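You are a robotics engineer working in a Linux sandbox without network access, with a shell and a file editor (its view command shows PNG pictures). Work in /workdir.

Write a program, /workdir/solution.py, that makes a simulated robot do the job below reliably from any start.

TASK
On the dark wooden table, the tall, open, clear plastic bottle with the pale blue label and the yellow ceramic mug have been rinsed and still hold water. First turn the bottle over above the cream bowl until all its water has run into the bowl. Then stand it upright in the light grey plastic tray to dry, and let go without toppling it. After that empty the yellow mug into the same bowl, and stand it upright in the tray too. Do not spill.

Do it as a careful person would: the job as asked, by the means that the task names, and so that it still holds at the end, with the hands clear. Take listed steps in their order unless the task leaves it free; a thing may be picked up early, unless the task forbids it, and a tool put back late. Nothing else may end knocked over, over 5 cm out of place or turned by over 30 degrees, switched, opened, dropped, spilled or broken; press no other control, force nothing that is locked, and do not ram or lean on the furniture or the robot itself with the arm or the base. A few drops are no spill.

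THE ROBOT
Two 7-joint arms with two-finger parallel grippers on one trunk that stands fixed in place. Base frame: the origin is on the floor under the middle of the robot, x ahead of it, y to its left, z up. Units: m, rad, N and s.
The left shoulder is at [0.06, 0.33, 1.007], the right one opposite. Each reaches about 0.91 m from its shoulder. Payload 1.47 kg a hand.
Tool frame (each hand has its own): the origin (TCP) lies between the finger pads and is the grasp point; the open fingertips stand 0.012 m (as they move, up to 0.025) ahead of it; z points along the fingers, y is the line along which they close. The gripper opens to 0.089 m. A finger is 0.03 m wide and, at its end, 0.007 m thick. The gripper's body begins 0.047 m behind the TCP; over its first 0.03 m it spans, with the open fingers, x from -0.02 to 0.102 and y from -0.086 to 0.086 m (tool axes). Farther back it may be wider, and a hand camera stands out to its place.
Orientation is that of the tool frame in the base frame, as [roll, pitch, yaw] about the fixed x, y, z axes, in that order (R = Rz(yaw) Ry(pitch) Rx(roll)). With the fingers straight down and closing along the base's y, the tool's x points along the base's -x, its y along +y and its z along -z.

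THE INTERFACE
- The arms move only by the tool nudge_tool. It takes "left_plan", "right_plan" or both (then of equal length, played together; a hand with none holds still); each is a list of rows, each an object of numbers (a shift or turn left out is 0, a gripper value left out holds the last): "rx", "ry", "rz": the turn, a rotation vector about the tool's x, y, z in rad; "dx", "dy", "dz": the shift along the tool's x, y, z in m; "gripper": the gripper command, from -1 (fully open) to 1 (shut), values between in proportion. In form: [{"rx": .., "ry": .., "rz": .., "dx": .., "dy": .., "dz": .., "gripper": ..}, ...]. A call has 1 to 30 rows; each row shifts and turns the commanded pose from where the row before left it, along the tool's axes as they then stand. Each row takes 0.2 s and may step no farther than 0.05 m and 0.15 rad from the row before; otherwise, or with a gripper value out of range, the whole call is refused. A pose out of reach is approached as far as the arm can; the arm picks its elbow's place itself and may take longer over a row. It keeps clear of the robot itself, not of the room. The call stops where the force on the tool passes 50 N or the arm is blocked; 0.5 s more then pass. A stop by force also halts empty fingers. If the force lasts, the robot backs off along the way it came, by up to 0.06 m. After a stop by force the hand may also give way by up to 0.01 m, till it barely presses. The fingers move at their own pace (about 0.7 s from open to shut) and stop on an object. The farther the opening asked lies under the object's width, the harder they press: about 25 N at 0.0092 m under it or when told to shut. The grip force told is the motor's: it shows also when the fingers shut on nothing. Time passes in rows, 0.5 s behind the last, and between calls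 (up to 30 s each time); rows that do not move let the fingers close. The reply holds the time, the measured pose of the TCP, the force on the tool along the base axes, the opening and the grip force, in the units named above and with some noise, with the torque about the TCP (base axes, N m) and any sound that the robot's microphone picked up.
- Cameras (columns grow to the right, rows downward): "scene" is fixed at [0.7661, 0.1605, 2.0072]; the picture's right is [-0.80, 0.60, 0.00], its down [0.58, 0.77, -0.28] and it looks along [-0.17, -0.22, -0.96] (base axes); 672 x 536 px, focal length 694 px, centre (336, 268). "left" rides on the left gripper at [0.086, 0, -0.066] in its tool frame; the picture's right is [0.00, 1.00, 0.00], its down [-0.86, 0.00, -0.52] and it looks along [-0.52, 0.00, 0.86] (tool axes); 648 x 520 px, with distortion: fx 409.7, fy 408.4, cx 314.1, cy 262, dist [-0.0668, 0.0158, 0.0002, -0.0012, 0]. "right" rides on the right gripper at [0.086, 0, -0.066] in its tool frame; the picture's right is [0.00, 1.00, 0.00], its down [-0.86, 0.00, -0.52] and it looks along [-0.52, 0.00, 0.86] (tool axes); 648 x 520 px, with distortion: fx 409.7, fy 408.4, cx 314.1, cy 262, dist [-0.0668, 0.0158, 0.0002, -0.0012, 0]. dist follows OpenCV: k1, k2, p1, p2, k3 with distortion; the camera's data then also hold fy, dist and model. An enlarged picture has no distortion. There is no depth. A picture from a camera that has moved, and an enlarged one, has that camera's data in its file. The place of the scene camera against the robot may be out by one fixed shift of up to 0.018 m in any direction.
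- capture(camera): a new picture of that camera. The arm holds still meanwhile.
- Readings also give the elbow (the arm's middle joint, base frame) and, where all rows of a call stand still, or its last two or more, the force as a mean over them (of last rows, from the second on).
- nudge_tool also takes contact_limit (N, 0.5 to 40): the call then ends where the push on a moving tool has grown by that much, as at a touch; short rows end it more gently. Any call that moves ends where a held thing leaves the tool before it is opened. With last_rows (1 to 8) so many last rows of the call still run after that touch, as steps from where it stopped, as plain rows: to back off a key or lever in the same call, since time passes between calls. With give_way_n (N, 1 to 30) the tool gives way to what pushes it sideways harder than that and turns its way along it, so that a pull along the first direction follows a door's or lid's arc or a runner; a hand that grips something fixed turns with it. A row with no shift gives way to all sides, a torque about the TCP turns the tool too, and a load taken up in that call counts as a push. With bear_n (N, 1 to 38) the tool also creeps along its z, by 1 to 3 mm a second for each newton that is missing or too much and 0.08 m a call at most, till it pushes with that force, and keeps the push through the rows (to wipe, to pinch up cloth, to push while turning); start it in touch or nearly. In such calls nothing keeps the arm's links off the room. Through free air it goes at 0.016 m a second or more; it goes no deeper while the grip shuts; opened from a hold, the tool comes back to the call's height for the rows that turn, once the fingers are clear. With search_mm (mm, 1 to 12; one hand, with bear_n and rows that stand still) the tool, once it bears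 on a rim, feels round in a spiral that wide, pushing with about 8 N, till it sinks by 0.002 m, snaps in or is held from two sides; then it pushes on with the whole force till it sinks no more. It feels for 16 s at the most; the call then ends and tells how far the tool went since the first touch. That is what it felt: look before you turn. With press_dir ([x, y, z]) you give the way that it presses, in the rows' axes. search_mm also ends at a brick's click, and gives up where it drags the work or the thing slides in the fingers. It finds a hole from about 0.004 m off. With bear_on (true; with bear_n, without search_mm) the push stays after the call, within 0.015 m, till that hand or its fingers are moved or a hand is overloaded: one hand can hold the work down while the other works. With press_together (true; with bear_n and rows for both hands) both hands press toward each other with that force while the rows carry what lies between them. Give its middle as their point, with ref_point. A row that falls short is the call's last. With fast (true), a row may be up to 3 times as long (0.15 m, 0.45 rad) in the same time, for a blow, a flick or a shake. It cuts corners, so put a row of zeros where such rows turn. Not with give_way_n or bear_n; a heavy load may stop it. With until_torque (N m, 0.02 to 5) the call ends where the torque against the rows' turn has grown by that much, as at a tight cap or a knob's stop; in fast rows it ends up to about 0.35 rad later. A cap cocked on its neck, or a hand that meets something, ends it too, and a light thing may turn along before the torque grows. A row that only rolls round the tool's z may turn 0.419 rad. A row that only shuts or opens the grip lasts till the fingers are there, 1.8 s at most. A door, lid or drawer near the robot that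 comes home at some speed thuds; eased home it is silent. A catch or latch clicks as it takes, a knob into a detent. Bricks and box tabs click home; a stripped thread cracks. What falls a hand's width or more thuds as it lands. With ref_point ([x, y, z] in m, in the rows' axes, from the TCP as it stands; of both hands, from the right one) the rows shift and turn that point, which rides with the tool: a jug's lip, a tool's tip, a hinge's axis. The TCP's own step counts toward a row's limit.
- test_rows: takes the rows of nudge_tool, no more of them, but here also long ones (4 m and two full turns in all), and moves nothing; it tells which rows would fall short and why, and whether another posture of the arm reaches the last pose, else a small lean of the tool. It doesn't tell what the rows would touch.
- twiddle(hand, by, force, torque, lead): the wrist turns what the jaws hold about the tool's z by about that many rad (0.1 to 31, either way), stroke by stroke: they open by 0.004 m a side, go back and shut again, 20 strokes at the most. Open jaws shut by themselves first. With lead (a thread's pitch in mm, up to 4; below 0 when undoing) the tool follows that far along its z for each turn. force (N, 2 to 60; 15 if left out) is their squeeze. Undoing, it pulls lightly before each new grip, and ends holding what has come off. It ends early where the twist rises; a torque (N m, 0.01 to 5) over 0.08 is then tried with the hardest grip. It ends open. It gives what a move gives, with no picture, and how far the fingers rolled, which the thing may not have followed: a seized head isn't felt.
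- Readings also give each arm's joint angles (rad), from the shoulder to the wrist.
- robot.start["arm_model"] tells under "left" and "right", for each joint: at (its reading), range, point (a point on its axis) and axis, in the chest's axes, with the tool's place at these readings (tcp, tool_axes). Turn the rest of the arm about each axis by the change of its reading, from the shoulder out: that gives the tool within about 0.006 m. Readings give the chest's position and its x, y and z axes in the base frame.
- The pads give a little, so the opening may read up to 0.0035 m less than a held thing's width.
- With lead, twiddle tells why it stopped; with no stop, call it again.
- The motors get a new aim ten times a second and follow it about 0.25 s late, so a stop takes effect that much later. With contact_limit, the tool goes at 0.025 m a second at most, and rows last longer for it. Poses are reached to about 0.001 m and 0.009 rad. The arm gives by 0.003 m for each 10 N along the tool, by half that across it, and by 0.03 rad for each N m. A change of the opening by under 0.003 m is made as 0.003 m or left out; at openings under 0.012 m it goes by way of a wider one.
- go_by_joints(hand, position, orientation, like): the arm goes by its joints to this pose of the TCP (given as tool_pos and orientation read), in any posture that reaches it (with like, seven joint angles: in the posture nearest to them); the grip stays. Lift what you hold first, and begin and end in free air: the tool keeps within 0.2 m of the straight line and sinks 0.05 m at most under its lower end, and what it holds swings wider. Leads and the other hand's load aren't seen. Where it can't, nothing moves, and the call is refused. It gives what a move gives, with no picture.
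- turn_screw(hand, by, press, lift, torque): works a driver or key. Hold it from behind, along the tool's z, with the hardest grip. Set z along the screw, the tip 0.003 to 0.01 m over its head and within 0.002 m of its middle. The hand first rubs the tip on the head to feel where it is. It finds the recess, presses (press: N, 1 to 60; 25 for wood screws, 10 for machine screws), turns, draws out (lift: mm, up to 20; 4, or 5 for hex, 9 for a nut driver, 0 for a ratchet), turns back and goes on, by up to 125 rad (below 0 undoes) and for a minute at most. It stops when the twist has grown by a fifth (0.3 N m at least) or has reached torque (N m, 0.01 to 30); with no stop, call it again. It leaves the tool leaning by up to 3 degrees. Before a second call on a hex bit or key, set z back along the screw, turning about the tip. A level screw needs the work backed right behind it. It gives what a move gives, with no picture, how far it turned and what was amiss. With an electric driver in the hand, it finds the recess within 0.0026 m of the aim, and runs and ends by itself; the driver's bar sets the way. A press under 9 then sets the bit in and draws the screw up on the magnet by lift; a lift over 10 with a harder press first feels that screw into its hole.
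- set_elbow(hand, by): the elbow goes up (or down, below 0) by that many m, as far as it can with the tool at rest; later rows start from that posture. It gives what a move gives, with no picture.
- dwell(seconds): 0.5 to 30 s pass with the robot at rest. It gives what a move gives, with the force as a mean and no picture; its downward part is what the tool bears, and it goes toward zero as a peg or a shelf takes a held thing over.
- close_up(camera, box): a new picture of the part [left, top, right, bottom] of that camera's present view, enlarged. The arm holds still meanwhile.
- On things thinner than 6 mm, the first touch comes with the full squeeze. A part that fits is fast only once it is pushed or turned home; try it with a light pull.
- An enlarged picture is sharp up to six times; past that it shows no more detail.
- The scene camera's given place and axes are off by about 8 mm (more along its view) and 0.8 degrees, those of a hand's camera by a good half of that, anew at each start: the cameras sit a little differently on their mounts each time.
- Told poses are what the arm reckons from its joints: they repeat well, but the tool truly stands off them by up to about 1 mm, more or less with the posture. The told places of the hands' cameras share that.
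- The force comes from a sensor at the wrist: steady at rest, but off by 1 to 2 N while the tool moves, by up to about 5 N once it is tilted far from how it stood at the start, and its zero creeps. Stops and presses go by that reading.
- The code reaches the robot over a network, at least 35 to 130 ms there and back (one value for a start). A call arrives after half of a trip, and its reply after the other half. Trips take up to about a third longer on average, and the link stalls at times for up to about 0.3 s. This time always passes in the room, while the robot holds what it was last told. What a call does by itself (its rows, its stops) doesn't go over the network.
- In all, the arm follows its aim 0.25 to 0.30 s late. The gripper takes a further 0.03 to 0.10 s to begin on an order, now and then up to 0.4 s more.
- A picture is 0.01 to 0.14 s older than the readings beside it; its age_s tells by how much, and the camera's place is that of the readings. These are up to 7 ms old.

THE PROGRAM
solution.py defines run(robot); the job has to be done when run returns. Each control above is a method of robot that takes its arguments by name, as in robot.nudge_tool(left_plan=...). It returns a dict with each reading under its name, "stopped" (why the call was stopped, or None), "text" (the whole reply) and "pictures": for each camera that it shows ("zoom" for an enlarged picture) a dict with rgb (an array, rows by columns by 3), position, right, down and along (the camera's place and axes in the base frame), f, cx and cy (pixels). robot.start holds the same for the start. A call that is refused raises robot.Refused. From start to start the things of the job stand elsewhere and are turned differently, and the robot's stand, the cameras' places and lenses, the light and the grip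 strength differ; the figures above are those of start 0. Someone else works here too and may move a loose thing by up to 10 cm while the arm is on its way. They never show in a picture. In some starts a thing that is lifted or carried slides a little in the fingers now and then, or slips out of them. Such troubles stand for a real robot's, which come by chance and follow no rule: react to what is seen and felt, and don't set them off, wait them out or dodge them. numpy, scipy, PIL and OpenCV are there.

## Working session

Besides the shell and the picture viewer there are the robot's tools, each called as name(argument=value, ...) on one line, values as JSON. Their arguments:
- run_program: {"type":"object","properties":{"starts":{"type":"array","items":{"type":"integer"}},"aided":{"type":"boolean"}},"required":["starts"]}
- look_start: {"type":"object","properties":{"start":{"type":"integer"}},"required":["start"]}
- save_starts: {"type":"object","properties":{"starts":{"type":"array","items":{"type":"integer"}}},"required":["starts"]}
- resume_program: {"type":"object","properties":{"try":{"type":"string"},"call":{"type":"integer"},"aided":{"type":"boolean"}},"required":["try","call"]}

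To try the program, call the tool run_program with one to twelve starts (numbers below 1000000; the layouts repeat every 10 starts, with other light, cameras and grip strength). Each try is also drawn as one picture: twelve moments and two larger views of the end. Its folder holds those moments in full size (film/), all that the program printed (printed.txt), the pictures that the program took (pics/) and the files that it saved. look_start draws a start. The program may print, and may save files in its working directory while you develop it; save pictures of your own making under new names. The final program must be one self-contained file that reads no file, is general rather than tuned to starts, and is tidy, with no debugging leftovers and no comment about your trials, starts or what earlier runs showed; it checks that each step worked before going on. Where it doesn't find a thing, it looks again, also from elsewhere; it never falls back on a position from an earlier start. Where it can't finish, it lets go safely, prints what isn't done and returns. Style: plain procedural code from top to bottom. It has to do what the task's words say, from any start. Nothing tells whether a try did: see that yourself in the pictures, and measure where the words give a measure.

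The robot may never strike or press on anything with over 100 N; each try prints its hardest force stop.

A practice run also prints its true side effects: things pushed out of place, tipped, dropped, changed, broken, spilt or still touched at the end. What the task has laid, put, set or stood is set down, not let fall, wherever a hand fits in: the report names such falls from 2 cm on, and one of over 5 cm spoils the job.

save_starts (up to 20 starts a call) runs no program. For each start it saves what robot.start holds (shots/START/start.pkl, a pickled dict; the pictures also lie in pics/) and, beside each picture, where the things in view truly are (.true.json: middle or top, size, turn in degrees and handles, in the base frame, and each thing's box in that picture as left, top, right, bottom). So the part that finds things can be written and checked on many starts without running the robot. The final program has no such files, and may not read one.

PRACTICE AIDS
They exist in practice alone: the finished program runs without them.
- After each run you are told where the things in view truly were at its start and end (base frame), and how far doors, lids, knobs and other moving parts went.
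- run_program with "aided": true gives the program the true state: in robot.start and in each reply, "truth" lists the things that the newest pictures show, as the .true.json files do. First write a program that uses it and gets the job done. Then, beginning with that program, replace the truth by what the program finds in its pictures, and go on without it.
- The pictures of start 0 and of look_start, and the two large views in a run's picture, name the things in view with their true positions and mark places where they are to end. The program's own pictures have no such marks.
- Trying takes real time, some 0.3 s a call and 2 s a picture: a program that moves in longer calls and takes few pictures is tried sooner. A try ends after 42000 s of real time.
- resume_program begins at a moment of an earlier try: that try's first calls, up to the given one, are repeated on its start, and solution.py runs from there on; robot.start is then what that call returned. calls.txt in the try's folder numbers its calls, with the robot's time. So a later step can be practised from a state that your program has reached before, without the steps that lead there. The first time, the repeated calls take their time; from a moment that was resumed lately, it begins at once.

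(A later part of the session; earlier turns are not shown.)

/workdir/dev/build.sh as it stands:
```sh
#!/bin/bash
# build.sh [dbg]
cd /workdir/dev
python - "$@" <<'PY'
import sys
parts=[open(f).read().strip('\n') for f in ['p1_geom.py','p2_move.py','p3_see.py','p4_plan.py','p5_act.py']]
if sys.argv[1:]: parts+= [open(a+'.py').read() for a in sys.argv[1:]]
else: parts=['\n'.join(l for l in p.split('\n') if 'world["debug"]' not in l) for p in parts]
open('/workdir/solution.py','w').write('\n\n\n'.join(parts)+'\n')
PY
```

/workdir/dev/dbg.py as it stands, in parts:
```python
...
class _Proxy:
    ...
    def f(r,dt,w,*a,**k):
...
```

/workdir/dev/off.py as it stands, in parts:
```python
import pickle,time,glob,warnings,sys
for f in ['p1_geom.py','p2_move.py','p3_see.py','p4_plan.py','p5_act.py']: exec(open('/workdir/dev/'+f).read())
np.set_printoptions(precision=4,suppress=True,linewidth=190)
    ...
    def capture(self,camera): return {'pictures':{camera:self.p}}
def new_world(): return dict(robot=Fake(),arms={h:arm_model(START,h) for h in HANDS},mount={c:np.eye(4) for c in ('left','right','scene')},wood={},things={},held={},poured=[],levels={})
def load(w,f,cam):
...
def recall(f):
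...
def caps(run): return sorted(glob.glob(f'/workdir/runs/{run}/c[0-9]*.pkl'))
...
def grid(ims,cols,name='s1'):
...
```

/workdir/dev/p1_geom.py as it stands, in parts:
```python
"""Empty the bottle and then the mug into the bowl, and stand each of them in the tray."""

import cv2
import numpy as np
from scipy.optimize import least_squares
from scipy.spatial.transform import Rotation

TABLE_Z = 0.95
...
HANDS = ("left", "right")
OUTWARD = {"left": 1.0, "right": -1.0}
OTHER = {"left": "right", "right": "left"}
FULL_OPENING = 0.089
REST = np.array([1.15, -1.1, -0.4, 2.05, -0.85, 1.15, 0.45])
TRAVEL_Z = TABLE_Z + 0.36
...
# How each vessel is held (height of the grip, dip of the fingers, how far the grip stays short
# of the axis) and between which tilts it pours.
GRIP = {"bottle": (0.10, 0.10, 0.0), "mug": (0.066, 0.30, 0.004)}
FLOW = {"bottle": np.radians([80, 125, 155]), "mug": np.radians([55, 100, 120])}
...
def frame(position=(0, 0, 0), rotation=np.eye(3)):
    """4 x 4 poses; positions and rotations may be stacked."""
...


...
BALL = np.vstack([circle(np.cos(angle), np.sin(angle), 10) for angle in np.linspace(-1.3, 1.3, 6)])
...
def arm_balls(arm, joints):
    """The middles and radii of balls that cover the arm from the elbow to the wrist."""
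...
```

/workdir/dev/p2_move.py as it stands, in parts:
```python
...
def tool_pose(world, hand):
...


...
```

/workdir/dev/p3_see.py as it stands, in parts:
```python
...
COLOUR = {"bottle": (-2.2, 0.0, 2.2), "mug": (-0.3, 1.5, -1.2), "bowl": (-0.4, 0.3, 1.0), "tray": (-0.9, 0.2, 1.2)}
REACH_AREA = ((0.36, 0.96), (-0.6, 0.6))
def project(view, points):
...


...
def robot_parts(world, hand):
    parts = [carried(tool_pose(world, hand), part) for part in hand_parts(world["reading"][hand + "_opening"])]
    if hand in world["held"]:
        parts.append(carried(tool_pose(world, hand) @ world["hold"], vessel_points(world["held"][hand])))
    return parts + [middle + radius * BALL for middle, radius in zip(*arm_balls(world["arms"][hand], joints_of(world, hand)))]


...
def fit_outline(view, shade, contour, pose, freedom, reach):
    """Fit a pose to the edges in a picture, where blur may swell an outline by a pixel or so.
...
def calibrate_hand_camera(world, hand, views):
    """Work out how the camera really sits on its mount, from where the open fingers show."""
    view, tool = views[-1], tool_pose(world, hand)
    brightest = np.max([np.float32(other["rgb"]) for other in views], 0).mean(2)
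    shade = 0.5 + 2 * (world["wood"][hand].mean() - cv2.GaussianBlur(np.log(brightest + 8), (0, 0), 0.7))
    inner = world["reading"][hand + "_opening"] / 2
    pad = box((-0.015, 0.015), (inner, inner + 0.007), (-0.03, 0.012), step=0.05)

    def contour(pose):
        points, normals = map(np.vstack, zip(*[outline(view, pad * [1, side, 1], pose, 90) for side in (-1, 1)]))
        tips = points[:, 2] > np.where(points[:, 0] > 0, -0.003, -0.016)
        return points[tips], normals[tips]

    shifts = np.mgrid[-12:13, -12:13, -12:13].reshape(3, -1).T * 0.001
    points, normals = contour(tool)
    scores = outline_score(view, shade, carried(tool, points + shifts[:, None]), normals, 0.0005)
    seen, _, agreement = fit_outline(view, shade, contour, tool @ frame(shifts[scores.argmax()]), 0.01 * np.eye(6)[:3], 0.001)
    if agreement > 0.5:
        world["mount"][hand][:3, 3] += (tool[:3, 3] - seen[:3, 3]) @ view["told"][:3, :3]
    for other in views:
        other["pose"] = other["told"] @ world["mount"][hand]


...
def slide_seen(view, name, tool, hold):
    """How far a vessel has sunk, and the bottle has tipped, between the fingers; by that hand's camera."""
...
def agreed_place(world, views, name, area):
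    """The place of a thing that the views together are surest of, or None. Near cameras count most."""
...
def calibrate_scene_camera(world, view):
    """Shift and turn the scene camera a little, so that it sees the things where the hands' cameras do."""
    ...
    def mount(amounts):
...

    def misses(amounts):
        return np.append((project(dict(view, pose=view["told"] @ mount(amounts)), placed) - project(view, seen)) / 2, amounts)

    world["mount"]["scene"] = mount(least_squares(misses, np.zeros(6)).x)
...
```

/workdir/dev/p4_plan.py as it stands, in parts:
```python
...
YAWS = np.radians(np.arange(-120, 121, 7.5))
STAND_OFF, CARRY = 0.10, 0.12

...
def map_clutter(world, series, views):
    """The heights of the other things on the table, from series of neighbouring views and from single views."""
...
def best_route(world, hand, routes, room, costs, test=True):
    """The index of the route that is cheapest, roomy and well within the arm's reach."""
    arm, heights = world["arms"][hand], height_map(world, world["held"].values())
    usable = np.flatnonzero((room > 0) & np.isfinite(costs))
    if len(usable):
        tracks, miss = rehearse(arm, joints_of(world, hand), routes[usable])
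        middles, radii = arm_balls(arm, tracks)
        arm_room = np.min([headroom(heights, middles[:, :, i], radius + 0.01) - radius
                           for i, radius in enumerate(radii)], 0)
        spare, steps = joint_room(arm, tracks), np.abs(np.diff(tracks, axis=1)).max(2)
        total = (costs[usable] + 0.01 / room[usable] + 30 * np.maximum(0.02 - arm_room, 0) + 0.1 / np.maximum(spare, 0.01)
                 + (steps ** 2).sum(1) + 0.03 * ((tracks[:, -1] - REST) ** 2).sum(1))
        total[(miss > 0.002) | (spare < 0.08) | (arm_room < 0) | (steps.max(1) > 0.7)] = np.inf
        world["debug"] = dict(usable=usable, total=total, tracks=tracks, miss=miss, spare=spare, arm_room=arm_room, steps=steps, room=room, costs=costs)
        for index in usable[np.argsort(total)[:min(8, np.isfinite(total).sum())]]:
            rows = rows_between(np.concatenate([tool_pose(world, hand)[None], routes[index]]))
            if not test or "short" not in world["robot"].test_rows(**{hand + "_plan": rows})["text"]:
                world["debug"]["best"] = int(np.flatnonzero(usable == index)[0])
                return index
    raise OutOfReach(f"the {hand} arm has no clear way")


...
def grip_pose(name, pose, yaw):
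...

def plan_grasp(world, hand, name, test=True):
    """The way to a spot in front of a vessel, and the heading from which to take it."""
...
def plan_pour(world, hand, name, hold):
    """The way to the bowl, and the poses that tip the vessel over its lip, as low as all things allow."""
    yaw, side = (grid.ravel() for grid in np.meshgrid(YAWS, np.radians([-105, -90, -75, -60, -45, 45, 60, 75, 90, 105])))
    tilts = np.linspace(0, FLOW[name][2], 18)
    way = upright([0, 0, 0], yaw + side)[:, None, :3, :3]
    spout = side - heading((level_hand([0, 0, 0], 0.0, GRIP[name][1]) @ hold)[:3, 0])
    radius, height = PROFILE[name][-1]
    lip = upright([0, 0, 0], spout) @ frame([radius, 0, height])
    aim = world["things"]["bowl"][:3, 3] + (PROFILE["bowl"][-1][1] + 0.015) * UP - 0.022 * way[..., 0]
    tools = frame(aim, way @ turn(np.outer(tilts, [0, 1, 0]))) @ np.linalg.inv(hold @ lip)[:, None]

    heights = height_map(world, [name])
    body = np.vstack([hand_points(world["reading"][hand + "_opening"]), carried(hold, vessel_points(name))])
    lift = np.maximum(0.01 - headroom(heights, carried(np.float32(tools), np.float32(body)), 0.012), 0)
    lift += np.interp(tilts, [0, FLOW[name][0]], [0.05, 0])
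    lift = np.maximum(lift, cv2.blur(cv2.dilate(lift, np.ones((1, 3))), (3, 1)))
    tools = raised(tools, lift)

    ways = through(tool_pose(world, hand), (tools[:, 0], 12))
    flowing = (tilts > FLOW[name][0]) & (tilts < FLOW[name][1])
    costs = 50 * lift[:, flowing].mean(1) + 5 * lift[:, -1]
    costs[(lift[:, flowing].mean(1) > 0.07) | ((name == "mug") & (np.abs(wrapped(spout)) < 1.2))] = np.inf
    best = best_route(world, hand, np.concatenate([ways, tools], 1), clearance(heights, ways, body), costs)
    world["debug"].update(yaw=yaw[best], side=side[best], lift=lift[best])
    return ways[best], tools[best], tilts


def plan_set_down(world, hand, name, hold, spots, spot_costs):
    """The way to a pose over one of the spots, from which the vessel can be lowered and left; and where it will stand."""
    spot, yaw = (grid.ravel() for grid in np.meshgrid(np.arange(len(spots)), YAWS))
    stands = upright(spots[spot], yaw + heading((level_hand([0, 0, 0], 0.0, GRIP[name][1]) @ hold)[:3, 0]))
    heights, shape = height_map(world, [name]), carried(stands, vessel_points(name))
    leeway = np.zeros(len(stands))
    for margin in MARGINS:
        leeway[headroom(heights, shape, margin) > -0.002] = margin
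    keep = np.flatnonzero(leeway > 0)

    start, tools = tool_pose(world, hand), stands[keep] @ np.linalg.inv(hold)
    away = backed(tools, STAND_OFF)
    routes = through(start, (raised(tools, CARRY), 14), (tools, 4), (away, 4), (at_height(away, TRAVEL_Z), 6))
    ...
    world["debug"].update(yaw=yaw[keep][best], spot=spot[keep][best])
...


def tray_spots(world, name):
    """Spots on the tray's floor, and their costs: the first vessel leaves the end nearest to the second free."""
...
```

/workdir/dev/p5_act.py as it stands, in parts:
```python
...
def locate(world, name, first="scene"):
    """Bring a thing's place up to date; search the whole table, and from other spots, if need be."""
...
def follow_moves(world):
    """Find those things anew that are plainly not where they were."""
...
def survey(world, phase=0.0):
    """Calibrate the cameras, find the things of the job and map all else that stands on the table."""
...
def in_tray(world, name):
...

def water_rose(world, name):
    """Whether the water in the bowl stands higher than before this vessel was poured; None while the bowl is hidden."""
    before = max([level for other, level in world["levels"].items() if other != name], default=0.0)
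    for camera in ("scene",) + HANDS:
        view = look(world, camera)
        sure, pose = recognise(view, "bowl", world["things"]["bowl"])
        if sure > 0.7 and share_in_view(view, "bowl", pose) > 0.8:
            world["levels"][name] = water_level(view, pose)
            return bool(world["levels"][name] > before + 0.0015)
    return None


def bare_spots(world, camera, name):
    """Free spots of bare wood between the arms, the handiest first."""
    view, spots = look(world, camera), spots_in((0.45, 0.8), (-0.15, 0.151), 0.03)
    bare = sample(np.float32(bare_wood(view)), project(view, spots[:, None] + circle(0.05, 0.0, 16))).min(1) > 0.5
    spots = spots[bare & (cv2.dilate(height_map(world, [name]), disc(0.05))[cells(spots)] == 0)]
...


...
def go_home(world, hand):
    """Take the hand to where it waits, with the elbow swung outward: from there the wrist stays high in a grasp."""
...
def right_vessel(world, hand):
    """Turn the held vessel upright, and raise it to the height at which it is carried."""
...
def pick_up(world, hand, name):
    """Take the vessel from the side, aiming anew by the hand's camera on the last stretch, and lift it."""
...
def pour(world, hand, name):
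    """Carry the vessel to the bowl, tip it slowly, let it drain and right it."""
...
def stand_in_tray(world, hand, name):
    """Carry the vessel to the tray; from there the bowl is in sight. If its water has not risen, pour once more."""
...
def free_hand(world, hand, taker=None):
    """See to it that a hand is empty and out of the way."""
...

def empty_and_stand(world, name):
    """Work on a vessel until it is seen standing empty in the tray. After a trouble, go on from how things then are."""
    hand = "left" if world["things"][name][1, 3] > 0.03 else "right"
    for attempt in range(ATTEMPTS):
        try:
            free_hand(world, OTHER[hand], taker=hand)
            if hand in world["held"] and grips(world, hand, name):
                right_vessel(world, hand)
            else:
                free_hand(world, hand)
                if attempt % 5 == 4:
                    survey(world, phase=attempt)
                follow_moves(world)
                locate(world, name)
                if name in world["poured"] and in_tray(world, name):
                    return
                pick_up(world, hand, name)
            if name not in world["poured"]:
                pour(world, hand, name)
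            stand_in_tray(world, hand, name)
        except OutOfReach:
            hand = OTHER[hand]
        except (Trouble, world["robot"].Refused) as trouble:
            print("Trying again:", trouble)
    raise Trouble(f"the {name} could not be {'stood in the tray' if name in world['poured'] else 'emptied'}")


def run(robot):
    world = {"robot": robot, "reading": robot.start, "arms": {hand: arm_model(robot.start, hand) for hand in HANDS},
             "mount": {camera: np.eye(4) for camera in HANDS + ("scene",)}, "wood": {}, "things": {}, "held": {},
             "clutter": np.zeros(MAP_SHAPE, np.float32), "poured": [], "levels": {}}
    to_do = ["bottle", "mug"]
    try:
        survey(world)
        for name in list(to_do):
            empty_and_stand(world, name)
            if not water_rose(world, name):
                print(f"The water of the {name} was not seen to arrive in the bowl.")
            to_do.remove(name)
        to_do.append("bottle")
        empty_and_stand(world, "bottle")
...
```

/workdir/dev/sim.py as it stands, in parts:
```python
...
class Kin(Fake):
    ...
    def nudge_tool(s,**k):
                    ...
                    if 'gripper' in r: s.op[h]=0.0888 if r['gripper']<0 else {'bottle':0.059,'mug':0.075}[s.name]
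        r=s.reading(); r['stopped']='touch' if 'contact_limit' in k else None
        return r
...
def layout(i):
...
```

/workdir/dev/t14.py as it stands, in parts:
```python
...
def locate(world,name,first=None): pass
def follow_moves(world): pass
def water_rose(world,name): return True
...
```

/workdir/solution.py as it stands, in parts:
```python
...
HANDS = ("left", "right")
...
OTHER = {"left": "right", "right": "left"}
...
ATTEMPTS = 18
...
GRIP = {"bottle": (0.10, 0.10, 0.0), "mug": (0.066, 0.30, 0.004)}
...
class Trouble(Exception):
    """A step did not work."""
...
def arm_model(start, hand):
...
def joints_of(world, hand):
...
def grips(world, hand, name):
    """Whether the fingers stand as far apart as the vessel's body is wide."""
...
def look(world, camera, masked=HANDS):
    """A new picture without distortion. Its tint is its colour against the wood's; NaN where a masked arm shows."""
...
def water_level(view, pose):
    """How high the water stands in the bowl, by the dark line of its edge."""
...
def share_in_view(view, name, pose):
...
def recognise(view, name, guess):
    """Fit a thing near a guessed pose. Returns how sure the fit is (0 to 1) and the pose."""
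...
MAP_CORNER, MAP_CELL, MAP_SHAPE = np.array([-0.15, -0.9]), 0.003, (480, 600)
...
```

run_program(starts=[4,7,8,5,3,9], aided=true)

```text
start 4: the program ran to its end; ended at 307 s after 223 calls; force stops 0; side effects: none; picture: runs/015_start4/film.png
truly, at the start (base frame, m): rubbing alcohol bottle middle [0.78, 0.226, 1.059], turned -109.0 degrees; prep bowl middle [0.729, -0.146, 0.978], turned -148.0 degrees; takeout tray middle [0.536, 0.222, 0.967], turned 100.0 degrees; yellow mug middle [0.57, -0.189, 0.998], turned -90.0 degrees
truly, at the end (base frame, m): rubbing alcohol bottle middle [0.544, 0.274, 1.063], turned -86.0 degrees; prep bowl middle [0.729, -0.146, 0.978], turned -148.0 degrees; takeout tray middle [0.536, 0.222, 0.967], turned 100.0 degrees; yellow mug middle [0.556, 0.174, 1.002], turned -15.0 degrees; iron heat dial middle [0.65, 0.496, 1.063], turned to 0.0 degrees (shut 0.0, open 270.0); steam iron middle [0.647, 0.494, 1.092], turned 22.0 degrees
truly, parts that move: iron heat dial turns from 0 (shut) to 270 (open) degrees: 0 at the start, 0 to 0 on the way, 0 at the end; spray starch bottle trigger turns from 0 (shut) to 20 (open) degrees: -0 at the start, -0 to -0 on the way, -0 at the end
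Trying again: the bottle slid down to its neck
Trying again: the mug slipped out of the fingers
Trying again: the mug touched sooner than it should
Trying again: the mug slid in the fingers
Done: the bottle and the mug are emptied into the bowl and stand in the tray.

start 7: the program ran to its end; ended at 225 s after 158 calls; force stops 0; side effects: none; picture: runs/015_start7/film.png
truly, at the start (base frame, m): rubbing alcohol bottle middle [0.816, 0.178, 1.059], turned 179.0 degrees; prep bowl middle [0.766, -0.187, 0.978], turned -66.0 degrees; takeout tray middle [0.59, 0.143, 0.967], turned -107.0 degrees; yellow mug middle [0.62, -0.239, 0.998], turned -90.0 degrees
truly, at the end (base frame, m): rubbing alcohol bottle middle [0.62, 0.186, 1.063], turned -166.0 degrees; prep bowl middle [0.766, -0.187, 0.978], turned -66.0 degrees; takeout tray middle [0.59, 0.143, 0.967], turned -107.0 degrees; yellow mug middle [0.585, 0.091, 1.002], turned -45.0 degrees; iron heat dial middle [0.7, 0.446, 1.063], turned to 0.0 degrees (shut 0.0, open 270.0); steam iron middle [0.697, 0.444, 1.092], turned 22.0 degrees
truly, parts that move: iron heat dial turns from 0 (shut) to 270 (open) degrees: 0 at the start, 0 to 0 on the way, 0 at the end; spray starch bottle trigger turns from 0 (shut) to 20 (open) degrees: -0 at the start, -0 to -0 on the way, -0 at the end
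Done: the bottle and the mug are emptied into the bowl and stand in the tray.

start 8: the program ran to its end; ended at 219 s after 148 calls; force stops 0; side effects: none; picture: runs/015_start8/film.png
truly, at the start (base frame, m): rubbing alcohol bottle middle [0.678, 0.338, 1.059], turned 5.0 degrees; prep bowl middle [0.74, -0.128, 0.978], turned -92.0 degrees; takeout tray middle [0.571, 0.166, 0.967], turned -102.0 degrees; yellow mug middle [0.62, -0.189, 0.998], turned -90.0 degrees
truly, at the end (base frame, m): rubbing alcohol bottle middle [0.6, 0.214, 1.063], turned -6.0 degrees; prep bowl middle [0.74, -0.128, 0.978], turned -92.0 degrees; takeout tray middle [0.571, 0.166, 0.967], turned -102.0 degrees; yellow mug middle [0.57, 0.115, 1.002], turned -40.0 degrees; iron heat dial middle [0.7, 0.496, 1.063], turned to 0.0 degrees (shut 0.0, open 270.0)
truly, parts that move: iron heat dial turns from 0 (shut) to 270 (open) degrees: 0 at the start, 0 to 0 on the way, 0 at the end; spray starch bottle trigger turns from 0 (shut) to 20 (open) degrees: -0 at the start, -0 to -0 on the way, -0 at the end
Trying again: the bottle slid in the fingers
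Trying again: the bottle slid in the fingers
Trying again: the mug slid in the fingers
Done: the bottle and the mug are emptied into the bowl and stand in the tray.

start 5: the program ran to its end; ended at 347 s after 230 calls; force stops 0; side effects: none; picture: runs/015_start5/film.png
truly, at the start (base frame, m): rubbing alcohol bottle middle [0.796, 0.197, 1.059], turned 72.0 degrees; prep bowl middle [0.772, -0.244, 0.978], turned 59.0 degrees; takeout tray middle [0.553, 0.135, 0.967], turned 82.0 degrees; yellow mug middle [0.62, -0.239, 0.998], turned -90.0 degrees
truly, at the end (base frame, m): rubbing alcohol bottle middle [0.574, 0.181, 1.063], turned 60.0 degrees; prep bowl middle [0.772, -0.244, 0.978], turned 59.0 degrees; takeout tray middle [0.553, 0.135, 0.967], turned 82.0 degrees; yellow mug middle [0.553, 0.08, 1.002], turned -38.0 degrees; iron heat dial middle [0.7, 0.446, 1.063], turned to 0.0 degrees (shut 0.0, open 270.0); steam iron middle [0.697, 0.444, 1.092], turned 22.0 degrees
truly, parts that move: iron heat dial turns from 0 (shut) to 270 (open) degrees: 0 at the start, 0 to 0 on the way, 0 at the end; spray starch bottle trigger turns from 0 (shut) to 20 (open) degrees: -0 at the start, -0 to -0 on the way, -0 at the end
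Trying again: the bottle slid down to its neck
Trying again: the mug slipped out of the fingers
Trying again: the mug touched sooner than it should
Done: the bottle and the mug are emptied into the bowl and stand in the tray.

start 3: the program ran to its end; ended at 303 s after 220 calls; force stops 0; side effects: none; picture: runs/015_start3/film.png
truly, at the start (base frame, m): rubbing alcohol bottle middle [0.677, -0.026, 1.059], turned -109.0 degrees; prep bowl middle [0.734, -0.218, 0.978], turned -173.0 degrees; takeout tray middle [0.533, 0.22, 0.967], turned -121.0 degrees; yellow mug middle [0.57, -0.189, 0.998], turned -90.0 degrees
truly, at the end (base frame, m): rubbing alcohol bottle middle [0.57, 0.256, 1.063], turned -86.0 degrees; prep bowl middle [0.734, -0.218, 0.978], turned -173.0 degrees; takeout tray middle [0.533, 0.22, 0.967], turned -121.0 degrees; yellow mug middle [0.523, 0.184, 1.002], turned -14.0 degrees; iron heat dial middle [0.65, 0.496, 1.063], turned to 0.0 degrees (shut 0.0, open 270.0); steam iron middle [0.647, 0.494, 1.092], turned 22.0 degrees
truly, parts that move: iron heat dial turns from 0 (shut) to 270 (open) degrees: 0 at the start, 0 to 0 on the way, 0 at the end; spray starch bottle trigger turns from 0 (shut) to 20 (open) degrees: -0 at the start, -0 to -0 on the way, -0 at the end
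Trying again: the bottle has been moved
Trying again: the bowl has been moved
Trying again: the tray has been moved
Trying again: the fingers did not close on the mug
Trying again: the bowl has been moved
Done: the bottle and the mug are emptied into the bowl and stand in the tray.

start 9: the program ran to its end; ended at 325 s after 241 calls; force stops 0; side effects: none; picture: runs/015_start9/film.png
truly, at the start (base frame, m): rubbing alcohol bottle middle [0.782, 0.212, 1.059], turned 72.0 degrees; prep bowl middle [0.808, -0.234, 0.978], turned 122.0 degrees; takeout tray middle [0.589, 0.212, 0.967], turned -79.0 degrees; yellow mug middle [0.62, -0.189, 0.998], turned -90.0 degrees
truly, at the end (base frame, m): rubbing alcohol bottle middle [0.597, 0.262, 1.063], turned 83.0 degrees; prep bowl middle [0.808, -0.234, 0.978], turned 122.0 degrees; takeout tray middle [0.589, 0.212, 0.967], turned -79.0 degrees; yellow mug middle [0.612, 0.158, 1.001], turned -22.0 degrees; iron heat dial middle [0.7, 0.496, 1.063], turned to 0.0 degrees (shut 0.0, open 270.0)
truly, parts that move: iron heat dial turns from 0 (shut) to 270 (open) degrees: 0 at the start, 0 to 0 on the way, 0 at the end; spray starch bottle trigger turns from 0 (shut) to 20 (open) degrees: -0 at the start, -0 to -0 on the way, -0 at the end
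Trying again: the bottle has been moved
Trying again: the bowl has been moved
Trying again: the bottle slid in the fingers
Trying again: the tray has been moved
Trying again: the mug has been moved
Trying again: the bowl has been moved
Done: the bottle and the mug are emptied into the bowl and stand in the tray.
```

```bash
cd /workdir/dev; grep -h "~hold\|FAULT\|!! [a-z_]* \[" ../runs/015_start9/log.txt | cut -c1-110; grep -h "inhand" ../runs/015_start9/log.txt | sed -E 's/q\[[^]]*\]//' | cut -c1-170 | head -14; for s in 3 7; do grep -h "~hold" ../runs/015_start$s/log.txt | tr '\n' ';'; echo; done; python t36.py 015_start9 2>&1 | tail -1
```

```text
  !! FAULT belief of bottle off by -0.07 0.05 0.0 blind 0
  !! approach ['left', 'bottle'] the bottle has been moved
  !! pick_up ['left', 'bottle'] the bottle has been moved
  ~hold bottle sag 7 pitch -0
  !! FAULT belief of bowl off by -0.08 0.04 0.0 blind 0
  !! approach ['left', 'bowl'] the bowl has been moved
  !! pour ['left', 'bottle'] the bowl has been moved
  ~hold bottle sag 12 pitch 3
  !! pour ['left', 'bottle'] the bottle slid in the fingers
  ~hold bottle sag 0 pitch 3
  !! plan_pour ['left', 'bottle'] the left arm has no clear way
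  !! pour ['left', 'bottle'] the left arm has no clear way
  ~hold bottle sag 1 pitch -3
  ~hold bottle sag 3 pitch -1
  !! FAULT belief of tray off by -0.06 -0.06 0.3 blind 0
  !! approach ['right', 'tray'] the tray has been moved
  !! stand_in_tray ['right', 'bottle'] the tray has been moved
  ~hold bottle sag -0 pitch -5
  !! FAULT belief of mug off by 0.0 -0.045 0.4 blind 2
  !! approach ['right', 'mug', 'right'] the mug has been moved
  !! pick_up ['right', 'mug'] the mug has been moved
  ~hold mug sag -5 pitch 0
  !! FAULT belief of bowl off by -0.03 -0.06 0 blind 1
  !! approach ['right', 'bowl'] the bowl has been moved
  !! pour ['right', 'mug'] the bowl has been moved
  ~hold mug sag -5 pitch 0
  ~hold mug sag -6 pitch 0
  ~hold mug sag -6 pitch 0
 50 t71 l 10 [0.783 0.211 1.171]  F[0.6, -0.2, -0.9] op 0.0577 25.7   inhand [-3.1   -1.832 -0.825] tilt 1 vs 0
 55 t75 l 10 [ 0.754 -0.003  1.169]  F[0.6, 0.3, -0.8] op 0.0577 25.4   inhand [-7.803 -1.265 -2.648] tilt 2 vs 0
 59 t77 l 3 [ 0.754 -0.003  1.17 ]  F[0.3, 0.1, -1.1] op 0.0577 26.3   inhand [-7.878 -1.671 -2.343] tilt 2 vs 0
 61 t79 l 3 [ 0.754 -0.003  1.182]  F[0.4, 0.2, -1.0] op 0.0577 25.5   inhand [ 3.535 -1.762 -3.791] tilt 2 vs 0
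 65 t82 l 3 [ 0.754 -0.003  1.181]  F[0.5, 0.1, -1.2] op 0.0577 25.7   inhand [ 3.119 -1.775 -3.845] tilt 2 vs 1
 68 t85 l 8 [0.6   0.    1.182]  F[0.8, 0.0, -1.0] op 0.0577 25.6   inhand [ 3.146 -1.346 -2.659] tilt 2 vs 0
 69 t87 l 8 [0.6   0.    1.101]  F[0.6, 0.0, -0.9] op 0.0577 26.0   inhand [ 3.499 -0.537 -3.121] tilt 2 vs 0
 70 t92 l 20 [ 0.599 -0.     1.072]  F[0.7, 0.0, -1.1] op 0.0577 25.9   inhand [ 3.545 -0.883 -3.656] tilt 2 vs 0
 71 t95 l 20 [ 0.599 -0.     1.059]  F[0.8, -0.1, 0.4] op 0.0577 25.9 stopped in row 12 (left hand): the force on the tool changed by as much as was asked; the commanded 
113 t149 r 10 [0.601 0.002 1.171]  F[-1.2, -0.7, -1.4] op 0.0589 27.5   inhand [ 0.308  0.466 -0.973] tilt 0 vs 0
119 t153 r 8 [ 0.72  -0.116  1.168]  F[-1.2, -0.5, -0.9] op 0.0589 27.1   inhand [ 0.301  0.258 -0.957] tilt 1 vs 0
121 t155 r 7 [ 0.805 -0.202  1.167]  F[-1.1, -0.5, -1.0] op 0.0589 27.5   inhand [ 0.112 -0.098 -0.879] tilt 0 vs 0
126 t160 r 14 [ 0.781 -0.107  1.074]  F[-0.6, -1.0, -0.9] op 0.0589 27.3   inhand [ 1.291  1.205 -0.432] tilt 64 vs 64
128 t165 r 20 [ 0.778 -0.103  1.054]  F[-0.7, -1.1, -1.1] op 0.0589 27.5   inhand [ 2.27   0.489 -0.655] tilt 92 vs 92
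  ~hold bottle sag 6 pitch 1;  ~hold bottle sag 5 pitch 0;  ~hold bottle sag 5 pitch -1;  ~hold bottle sag 4 pitch 4;  ~hold bottle sag 4 pitch -2;  ~hold mug sag -5 pitch 0;  ~hold mug sag -4 pitch 0;  ~hold mug sag -4 pitch 0;  ~hold mug sag -5 pitch 0;  ~hold mug sag -5 pitch 0;
  ~hold bottle sag 2 pitch 1;  ~hold bottle sag 2 pitch 1;  ~hold bottle sag 1 pitch 1;  ~hold mug sag -3 pitch 0;  ~hold mug sag -2 pitch 0;  ~hold mug sag -4 pitch 0;
TypeError: tuple indices must be integers or slices, not tuple
```

```bash
cd /workdir/dev && python - <<'EOF'
def sub(f,a,b):
    s=open(f).read(); assert s.count(a)==1,(f,a,s.count(a)); open(f,'w').write(s.replace(a,b))
s=open('p5_act.py').read(); i=s.index('def water_rose'); j=s.index('def bare_spots')
s=s[:i]+'''def water_rose(world, name):
    """Whether the water in the bowl has been seen to rise by this vessel's; None while the bowl is hidden."""
    if name in world["levels"]:
        return True
    for camera in ("scene",) + HANDS:
        view = look(world, camera)
        sure, pose = recognise(view, "bowl", world["things"]["bowl"])
        if sure > 0.7 and share_in_view(view, "bowl", pose) > 0.8:
            level = water_level(view, pose)
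            if level > max(world["levels"].values(), default=0.0) + 0.0015:
                world["levels"][name] = level
            return name in world["levels"]
    return None


'''+s[j:]
i=s.index('def empty_and_stand')
s=s[:i]+'''def empty_and_stand(world, name):
    """Work on a vessel until it is seen standing empty in the tray. After a trouble, go on from how things are."""
    hand = "left" if world["things"][name][1, 3] > 0.03 else "right"
    world["standing"].discard(name)
    for attempt in range(ATTEMPTS):
        try:
            free_hand(world, OTHER[hand], taker=hand)
            if hand in world["held"] and grips(world, hand, name):
                right_vessel(world, hand)
            else:
                free_hand(world, hand)
                if attempt % 5 == 4:
                    survey(world, phase=attempt)
                follow_moves(world)
                locate(world, name)
                if name in world["poured"] and in_tray(world, name):
                    water_rose(world, name)
                    world["standing"].add(name)
                    return
                pick_up(world, hand, name)
            if name not in world["poured"]:
                pour(world, hand, name)
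            stand_in_tray(world, hand, name)
        except OutOfReach:
            hand = OTHER[hand]
        except (Trouble, world["robot"].Refused) as trouble:
            print("Trying again:", trouble)
    raise Trouble(f"no attempt with the {name} succeeded")


def report(world):
    for name in GRIP:
        if name in world["levels"]:
            print(f"Done: the {name} is emptied into the bowl.")
        elif name in world["poured"]:
            print(f"Not sure: the {name} was tipped over the bowl, but the water there was not seen to rise.")
        else:
            print(f"Not done: the {name} is not emptied.")
        if name in world["standing"]:
            print(f"Done: the {name} stands in the tray.")
        else:
            print(f"Not done: the {name} does not stand in the tray.")


def run(robot):
    world = {"robot": robot, "reading": robot.start, "arms": {hand: arm_model(robot.start, hand) for hand in HANDS},
             "mount": {camera: np.eye(4) for camera in HANDS + ("scene",)}, "wood": {},
             "things": {}, "clutter": np.zeros(MAP_SHAPE, np.float32),
             "held": {}, "hold": None, "poured": [], "levels": {}, "standing": set()}
    try:
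        survey(world)
        empty_and_stand(world, "bottle")
        empty_and_stand(world, "mug")
        # The bottle has to be standing still, now that the mug has been put beside it.
        empty_and_stand(world, "bottle")
    except (Trouble, robot.Refused) as trouble:
        print("Giving up:", trouble)
        for hand in HANDS * 2:
            try:
                free_hand(world, hand)
            except (Trouble, robot.Refused) as hindrance:
                print(f"While freeing the {hand} hand:", hindrance)
    report(world)
'''
open('p5_act.py','w').write(s)
sub('off.py',"levels={})","levels={},standing=set())")
EOF
./build.sh; cd ..; awk 'length>120{print FILENAME":"FNR": "length}' solution.py; python -m pyflakes solution.py 2>&1 | head; python - <<'EOF'
import ast,re
s=open('/workdir/solution.py').read(); t=ast.parse(s)
names=[n.name for n in t.body if isinstance(n,(ast.FunctionDef,ast.ClassDef))]+[x.id for n in t.body if isinstance(n,ast.Assign) for tg in n.targets for x in ast.walk(tg) if isinstance(x,ast.Name)]
print([n for n in names if len(re.findall(r'\b'+n+r'\b',s))<2]); print(len(s.split('\n')))
import scipy,cv2,numpy; print(scipy.__version__,cv2.__version__,numpy.__version__)
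EOF
```

```text
solution.py:347: 126
solution.py:474: 126
solution.py:648: 126
solution.py:733: 122
solution.py:788: 121
solution.py:813: 122
python3.13: No module named pyflakes
['OUTWARD']
1133
1.16.1 4.12.0 2.3.5
```

```bash
cd /workdir/dev && cat > t37.py <<'EOF'
exec(open('sim.py').read())
import traceback
w=layout(1)
for h in HANDS: go_home(w,h)
w['robot'].name='mug'; hold=np.linalg.inv(grip_pose('mug',w['things']['mug'],-0.6))@w['things']['mug']
def attempt(tag,f):
    try: r=f(); print(tag,'ok')
    except Trouble as e: print(tag,'Trouble',e)
    except Exception: print(tag,traceback.format_exc()[-400:])
attempt('blocked spot',lambda:plan_set_down(w,'right','mug',hold,w['things']['bottle'][None,:3,3],np.zeros(1)))
attempt('blocked tray',lambda:plan_set_down(dict(w,clutter=w['clutter']+0.1),'right','mug',hold,*tray_spots(w,'mug')))
attempt('blocked pour',lambda:plan_pour(dict(w,clutter=w['clutter']+0.3),'right','mug',hold))
attempt('blocked grasp',lambda:plan_grasp(dict(w,clutter=w['clutter']+0.3),'right','mug'))
# pictures in which nothing shows
F=caps('015_start7')
for fill in (0,128,255):
    w2,v=recall(F[8]); P=dict(w2['robot'].p); P['rgb']=np.full_like(P['rgb'],fill); w2['robot'].p=P; v=look(w2,'scene')
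    for n in COLOUR: attempt(f'blank{fill} {n}',lambda:print(agreed_place(w2,[v],n,REACH_AREA),end=' '))
    attempt('cal',lambda:calibrate_scene_camera(w2,v))
    w3,v3=recall(F[7]); P=dict(w3['robot'].p); P['rgb']=np.full_like(P['rgb'],fill); w3['robot'].p=P; v3=look(w3,'right')
    attempt('handcal',lambda:calibrate_hand_camera(w3,'right',[v3]*4)); w3['clutter']=w['clutter']
    attempt('map',lambda:map_clutter(w3,[[v3]*4],[v3]))
    for n in GRIP: attempt('slide',lambda:print(slide_seen(v3,n,tool_pose(w3,'right'),np.linalg.inv(grip_pose(n,np.eye(4),0.0))),end=' '))
    attempt('spots',lambda:print(len(bare_spots(dict(w3,things=w['things']),'right','mug')),end=' '))
EOF
python t37.py 2>&1 | cut -c1-200 | head -70
```

```text
blocked spot Trouble the right arm has no clear way
blocked tray Trouble the right arm has no clear way
blocked pour Trouble the right arm has no clear way
blocked grasp Trouble the right arm has no clear way
None blank0 bottle ok
None blank0 mug ok
None blank0 bowl ok
None blank0 tray ok
cal ok
handcal ok
map ok
(np.float64(0.0), np.float64(0.0)) slide ok
(np.float64(0.0), np.float64(0.0)) slide ok
0 spots ok
None blank128 bottle ok
None blank128 mug ok
None blank128 bowl ok
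None blank128 tray ok
cal ok
handcal ok
map ok
(np.float64(0.0), np.float64(0.0)) slide ok
(np.float64(0.0), np.float64(0.0)) slide ok
0 spots ok
None blank255 bottle ok
None blank255 mug ok
None blank255 bowl ok
None blank255 tray ok
cal ok
handcal ok
map ok
(np.float64(0.0), np.float64(0.0)) slide ok
(np.float64(0.0), np.float64(0.0)) slide ok
0 spots ok
```

```bash
cd /workdir/dev && for n in 347 474 648 733 788 813; do sed -n ${n}p ../solution.py; done; grep -n OUTWARD *.py | cut -c1-80; python - <<'EOF'
def sub(f,a,b):
    s=open(f).read(); assert s.count(a)==1,(f,a,s.count(a)); open(f,'w').write(s.replace(a,b))
sub('p1_geom.py','OUTWARD = {"left": 1.0, "right": -1.0}\n','')
sub('p1_geom.py','''"""Empty the bottle and then the mug into the bowl, and stand each of them in the tray."""
''','''"""Empty the bottle and then the mug into the bowl, and stand each of them in the tray.

The cameras find the four things of the job by their colour and outline, and map how high all else stands.
Each way of an arm is picked from many, by the room that it leaves and by the arm's reach. What is known is kept
in one dict, world; poses are 4 x 4 matrices in the base frame, in m and rad.
"""
''')
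sub('p1_geom.py','REST = np.array([1.15, -1.1, -0.4, 2.05, -0.85, 1.15, 0.45])','REST = np.array([1.15, -1.1, -0.4, 2.05, -0.85, 1.15, 0.45])  # joint angles with the elbow swung outward')
sub('p1_geom.py','''# of the axis) and between which tilts it pours.
''','''# of the axis), and the tilts at which it begins to pour, has all but run out, and drains.
''')
sub('p3_see.py','''    return parts + [middle + radius * BALL for middle, radius in zip(*arm_balls(world["arms"][hand], joints_of(world, hand)))]
''','''    middles, radii = arm_balls(world["arms"][hand], joints_of(world, hand))
    return parts + [middle + radius * BALL for middle, radius in zip(middles, radii)]
''')
sub('p3_see.py','''    seen, _, agreement = fit_outline(view, shade, contour, tool @ frame(shifts[scores.argmax()]), 0.01 * np.eye(6)[:3], 0.001)
''','''    guess = tool @ frame(shifts[scores.argmax()])
    seen, _, agreement = fit_outline(view, shade, contour, guess, 0.01 * np.eye(6)[:3], 0.001)
''')
sub('p3_see.py','''        return np.append((project(dict(view, pose=view["told"] @ mount(amounts)), placed) - project(view, seen)) / 2, amounts)
''','''        expected = project(dict(view, pose=view["told"] @ mount(amounts)), placed)
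        return np.append((expected - project(view, seen)) / 2, amounts)
''')
sub('p4_plan.py','''        total = (costs[usable] + 0.01 / room[usable] + 30 * np.maximum(0.02 - arm_room, 0) + 0.1 / np.maximum(spare, 0.01)
                 + (steps ** 2).sum(1) + 0.03 * ((tracks[:, -1] - REST) ** 2).sum(1))
''','''        tightness = 0.01 / room[usable] + 30 * np.maximum(0.02 - arm_room, 0) + 0.1 / np.maximum(spare, 0.01)
        effort = (steps ** 2).sum(1) + 0.03 * ((tracks[:, -1] - REST) ** 2).sum(1)
        total = costs[usable] + tightness + effort
''')
sub('p4_plan.py','''    yaw, side = (grid.ravel() for grid in np.meshgrid(YAWS, np.radians([-105, -90, -75, -60, -45, 45, 60, 75, 90, 105])))
''','''    yaw, side = (grid.ravel() for grid in np.meshgrid(YAWS, POUR_SIDES))
''')
sub('p4_plan.py','''STAND_OFF, CARRY''','''POUR_SIDES = np.radians([-105, -90, -75, -60, -45, 45, 60, 75, 90, 105])
STAND_OFF, CARRY''')
sub('p4_plan.py','''"""The way to a pose over one of the spots, from which the vessel can be lowered and left; and where it will stand."""''','''"""The way to a pose over one of the spots, where the vessel can be lowered and left; and how it will stand."""''')
EOF
./build.sh; cd ..; awk 'length>120{print FILENAME":"FNR": "length}' solution.py; grep -n "debug\|start\b" solution.py; cd dev; (python t14.py 0 1 2 3 4 5 6 7 8 9 11 23 35 | cut -c1-60)
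```

```text
    return parts + [middle + radius * BALL for middle, radius in zip(*arm_balls(world["arms"][hand], joints_of(world, hand)))]
    seen, _, agreement = fit_outline(view, shade, contour, tool @ frame(shifts[scores.argmax()]), 0.01 * np.eye(6)[:3], 0.001)
        return np.append((project(dict(view, pose=view["told"] @ mount(amounts)), placed) - project(view, seen)) / 2, amounts)
        total = (costs[usable] + 0.01 / room[usable] + 30 * np.maximum(0.02 - arm_room, 0) + 0.1 / np.maximum(spare, 0.01)
    yaw, side = (grid.ravel() for grid in np.meshgrid(YAWS, np.radians([-105, -90, -75, -60, -45, 45, 60, 75, 90, 105])))
    """The way to a pose over one of the spots, from which the vessel can be lowered and left; and where it will stand."""
good_012.py:11:OUTWARD = {"left": 1.0, "right": -1.0}
old_p5_a.py:144:    hands = sorted(HANDS, key=lambda hand: -OUTWARD[hand] * (wor
p1_geom.py:11:OUTWARD = {"left": 1.0, "right": -1.0}
t4.py:7:    A=arm_model(s,h); o=OUTWARD[h]
111:def blend(start, end, share):
112:    """The poses at the given shares of the way from start to end."""
113:    start, end, share = start[..., None, :, :], end[..., None, :, :], np.asarray(share)[:, None]
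114:    swing = turn_vector(np.swapaxes(start[..., :3, :3], -1, -2) @ end[..., :3, :3])
115:    position = start[..., :3, 3] + share * (end[..., :3, 3] - start[..., :3, 3])
116:    return frame(position, start[..., :3, :3] @ turn(share * swing))
119:def leg(start, end, steps):
120:    return blend(start, end, np.arange(1, steps + 1) / steps)
123:def through(start, *stops):
125:    poses = np.broadcast_arrays(start, *[pose for pose, _ in stops])
176:def arm_model(start, hand):
177:    model = {key: np.array(value, float) for key, value in start["arm_model"][hand].items()}
178:    chest = frame(start["chest position"], np.array(start["chest axes"]).T)
831:    start, tools = tool_pose(world, hand), stands[keep] @ np.linalg.inv(hold)
833:    routes = through(start, (raised(tools, CARRY), 14), (tools, 4), (away, 4), (at_height(away, TRAVEL_Z), 6))
1124:    world = {"robot": robot, "reading": robot.start, "arms": {hand: arm_model(robot.start, hand) for hand in HANDS},Traceback (most recent call last):
  File "/workdir/dev/t14.py", line 38, in <module>
    w['robot'].name=name; empty_and_stand(w,name)
                          ~~~~~~~~~~~~~~~^^^^^^^^
  File "<string>", line 250, in empty_and_stand
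  File "<string>", line 167, in pour
  File "<string>", line 70, in check_hold
  File "<string>", line 40, in look
  File "<string>", line 9, in capture
AttributeError: 'Kin' object has no attribute 'p'. Did you mean: 'op'?
```

```bash
cd /workdir/dev && sed -i 's/^def follow_moves(world): pass/def follow_moves(world): pass\ndef check_hold(world,hand): pass\ndef survey(world,phase=0): pass/' t14.py && sed -i "s/r=s.reading(); r\['stopped'\]='touch' if 'contact_limit' in k else None/r=s.reading(); r['stopped']='touch' if 'contact_limit' in k else None/" sim.py && python t14.py 0 1 2 3 4 5 6 7 8 9 11 23 35 | cut -c1-70; ./build.sh; cp ../solution.py final_016.py
```

```text
0 ok Gl(30 n29 r12 a63 s0.8 v0.13) Pl:X Sl(7 n9 r30 a101 s0.7 v0.11) G
1 ok Gl(30 n30 r18 a64 s0.8 v0.13) Pl(-7/-90 n20 r30 a68 s0.7 v0.19) S
2 ok Gl(38 n30 r18 a64 s0.8 v0.13) Pl(22/-90 n36 r30 a84 s1.0 v0.19) S
3 ok Gr(-15 n22 r30 a95 s0.8 v0.17) Pr(-7/90 n20 r30 a125 s0.3 v0.19) 
4 ok Gl(30 n25 r18 a59 s0.8 v0.14) Pl(0/-90 n21 r30 a58 s0.7 v0.19) Sl
5 ok Gl(30 n23 r18 a58 s0.8 v0.15) Pl:X Sl(7 n9 r30 a95 s0.8 v0.10) Gr
6 ok Gl(30 n27 r18 a67 s0.7 v0.13) Pl(0/-90 n22 r30 a98 s0.8 v0.19) Sl
7 ok Gl(22 n20 r18 a58 s0.8 v0.13) Pl(-7/-90 n7 r30 a60 s0.3 v0.21) Sl
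8 ok Gl(45 n33 r12 a64 s0.8 v0.13) Pl(-7/-90 n19 r30 a76 s0.7 v0.18) S
9 ok Gl(15 n24 r18 a79 s0.6 v0.12) Pl:X Sl(15 n9 r30 a96 s0.8 v0.10) G
11 ok bottle->[0.763 0.229] Gl(30 n26 r18 a65 s0.8 v0.13) Pl(-7/-90 n2
23 ok bottle->[ 0.647 -0.063] Gr(-38 n7 r18 a87 s0.7 v0.26) Pr(-7/90 n
35 ok bottle->[0.703 0.222] Gl(38 n30 r12 a60 s0.8 v0.14) Pl:X Sl(7 n9
```

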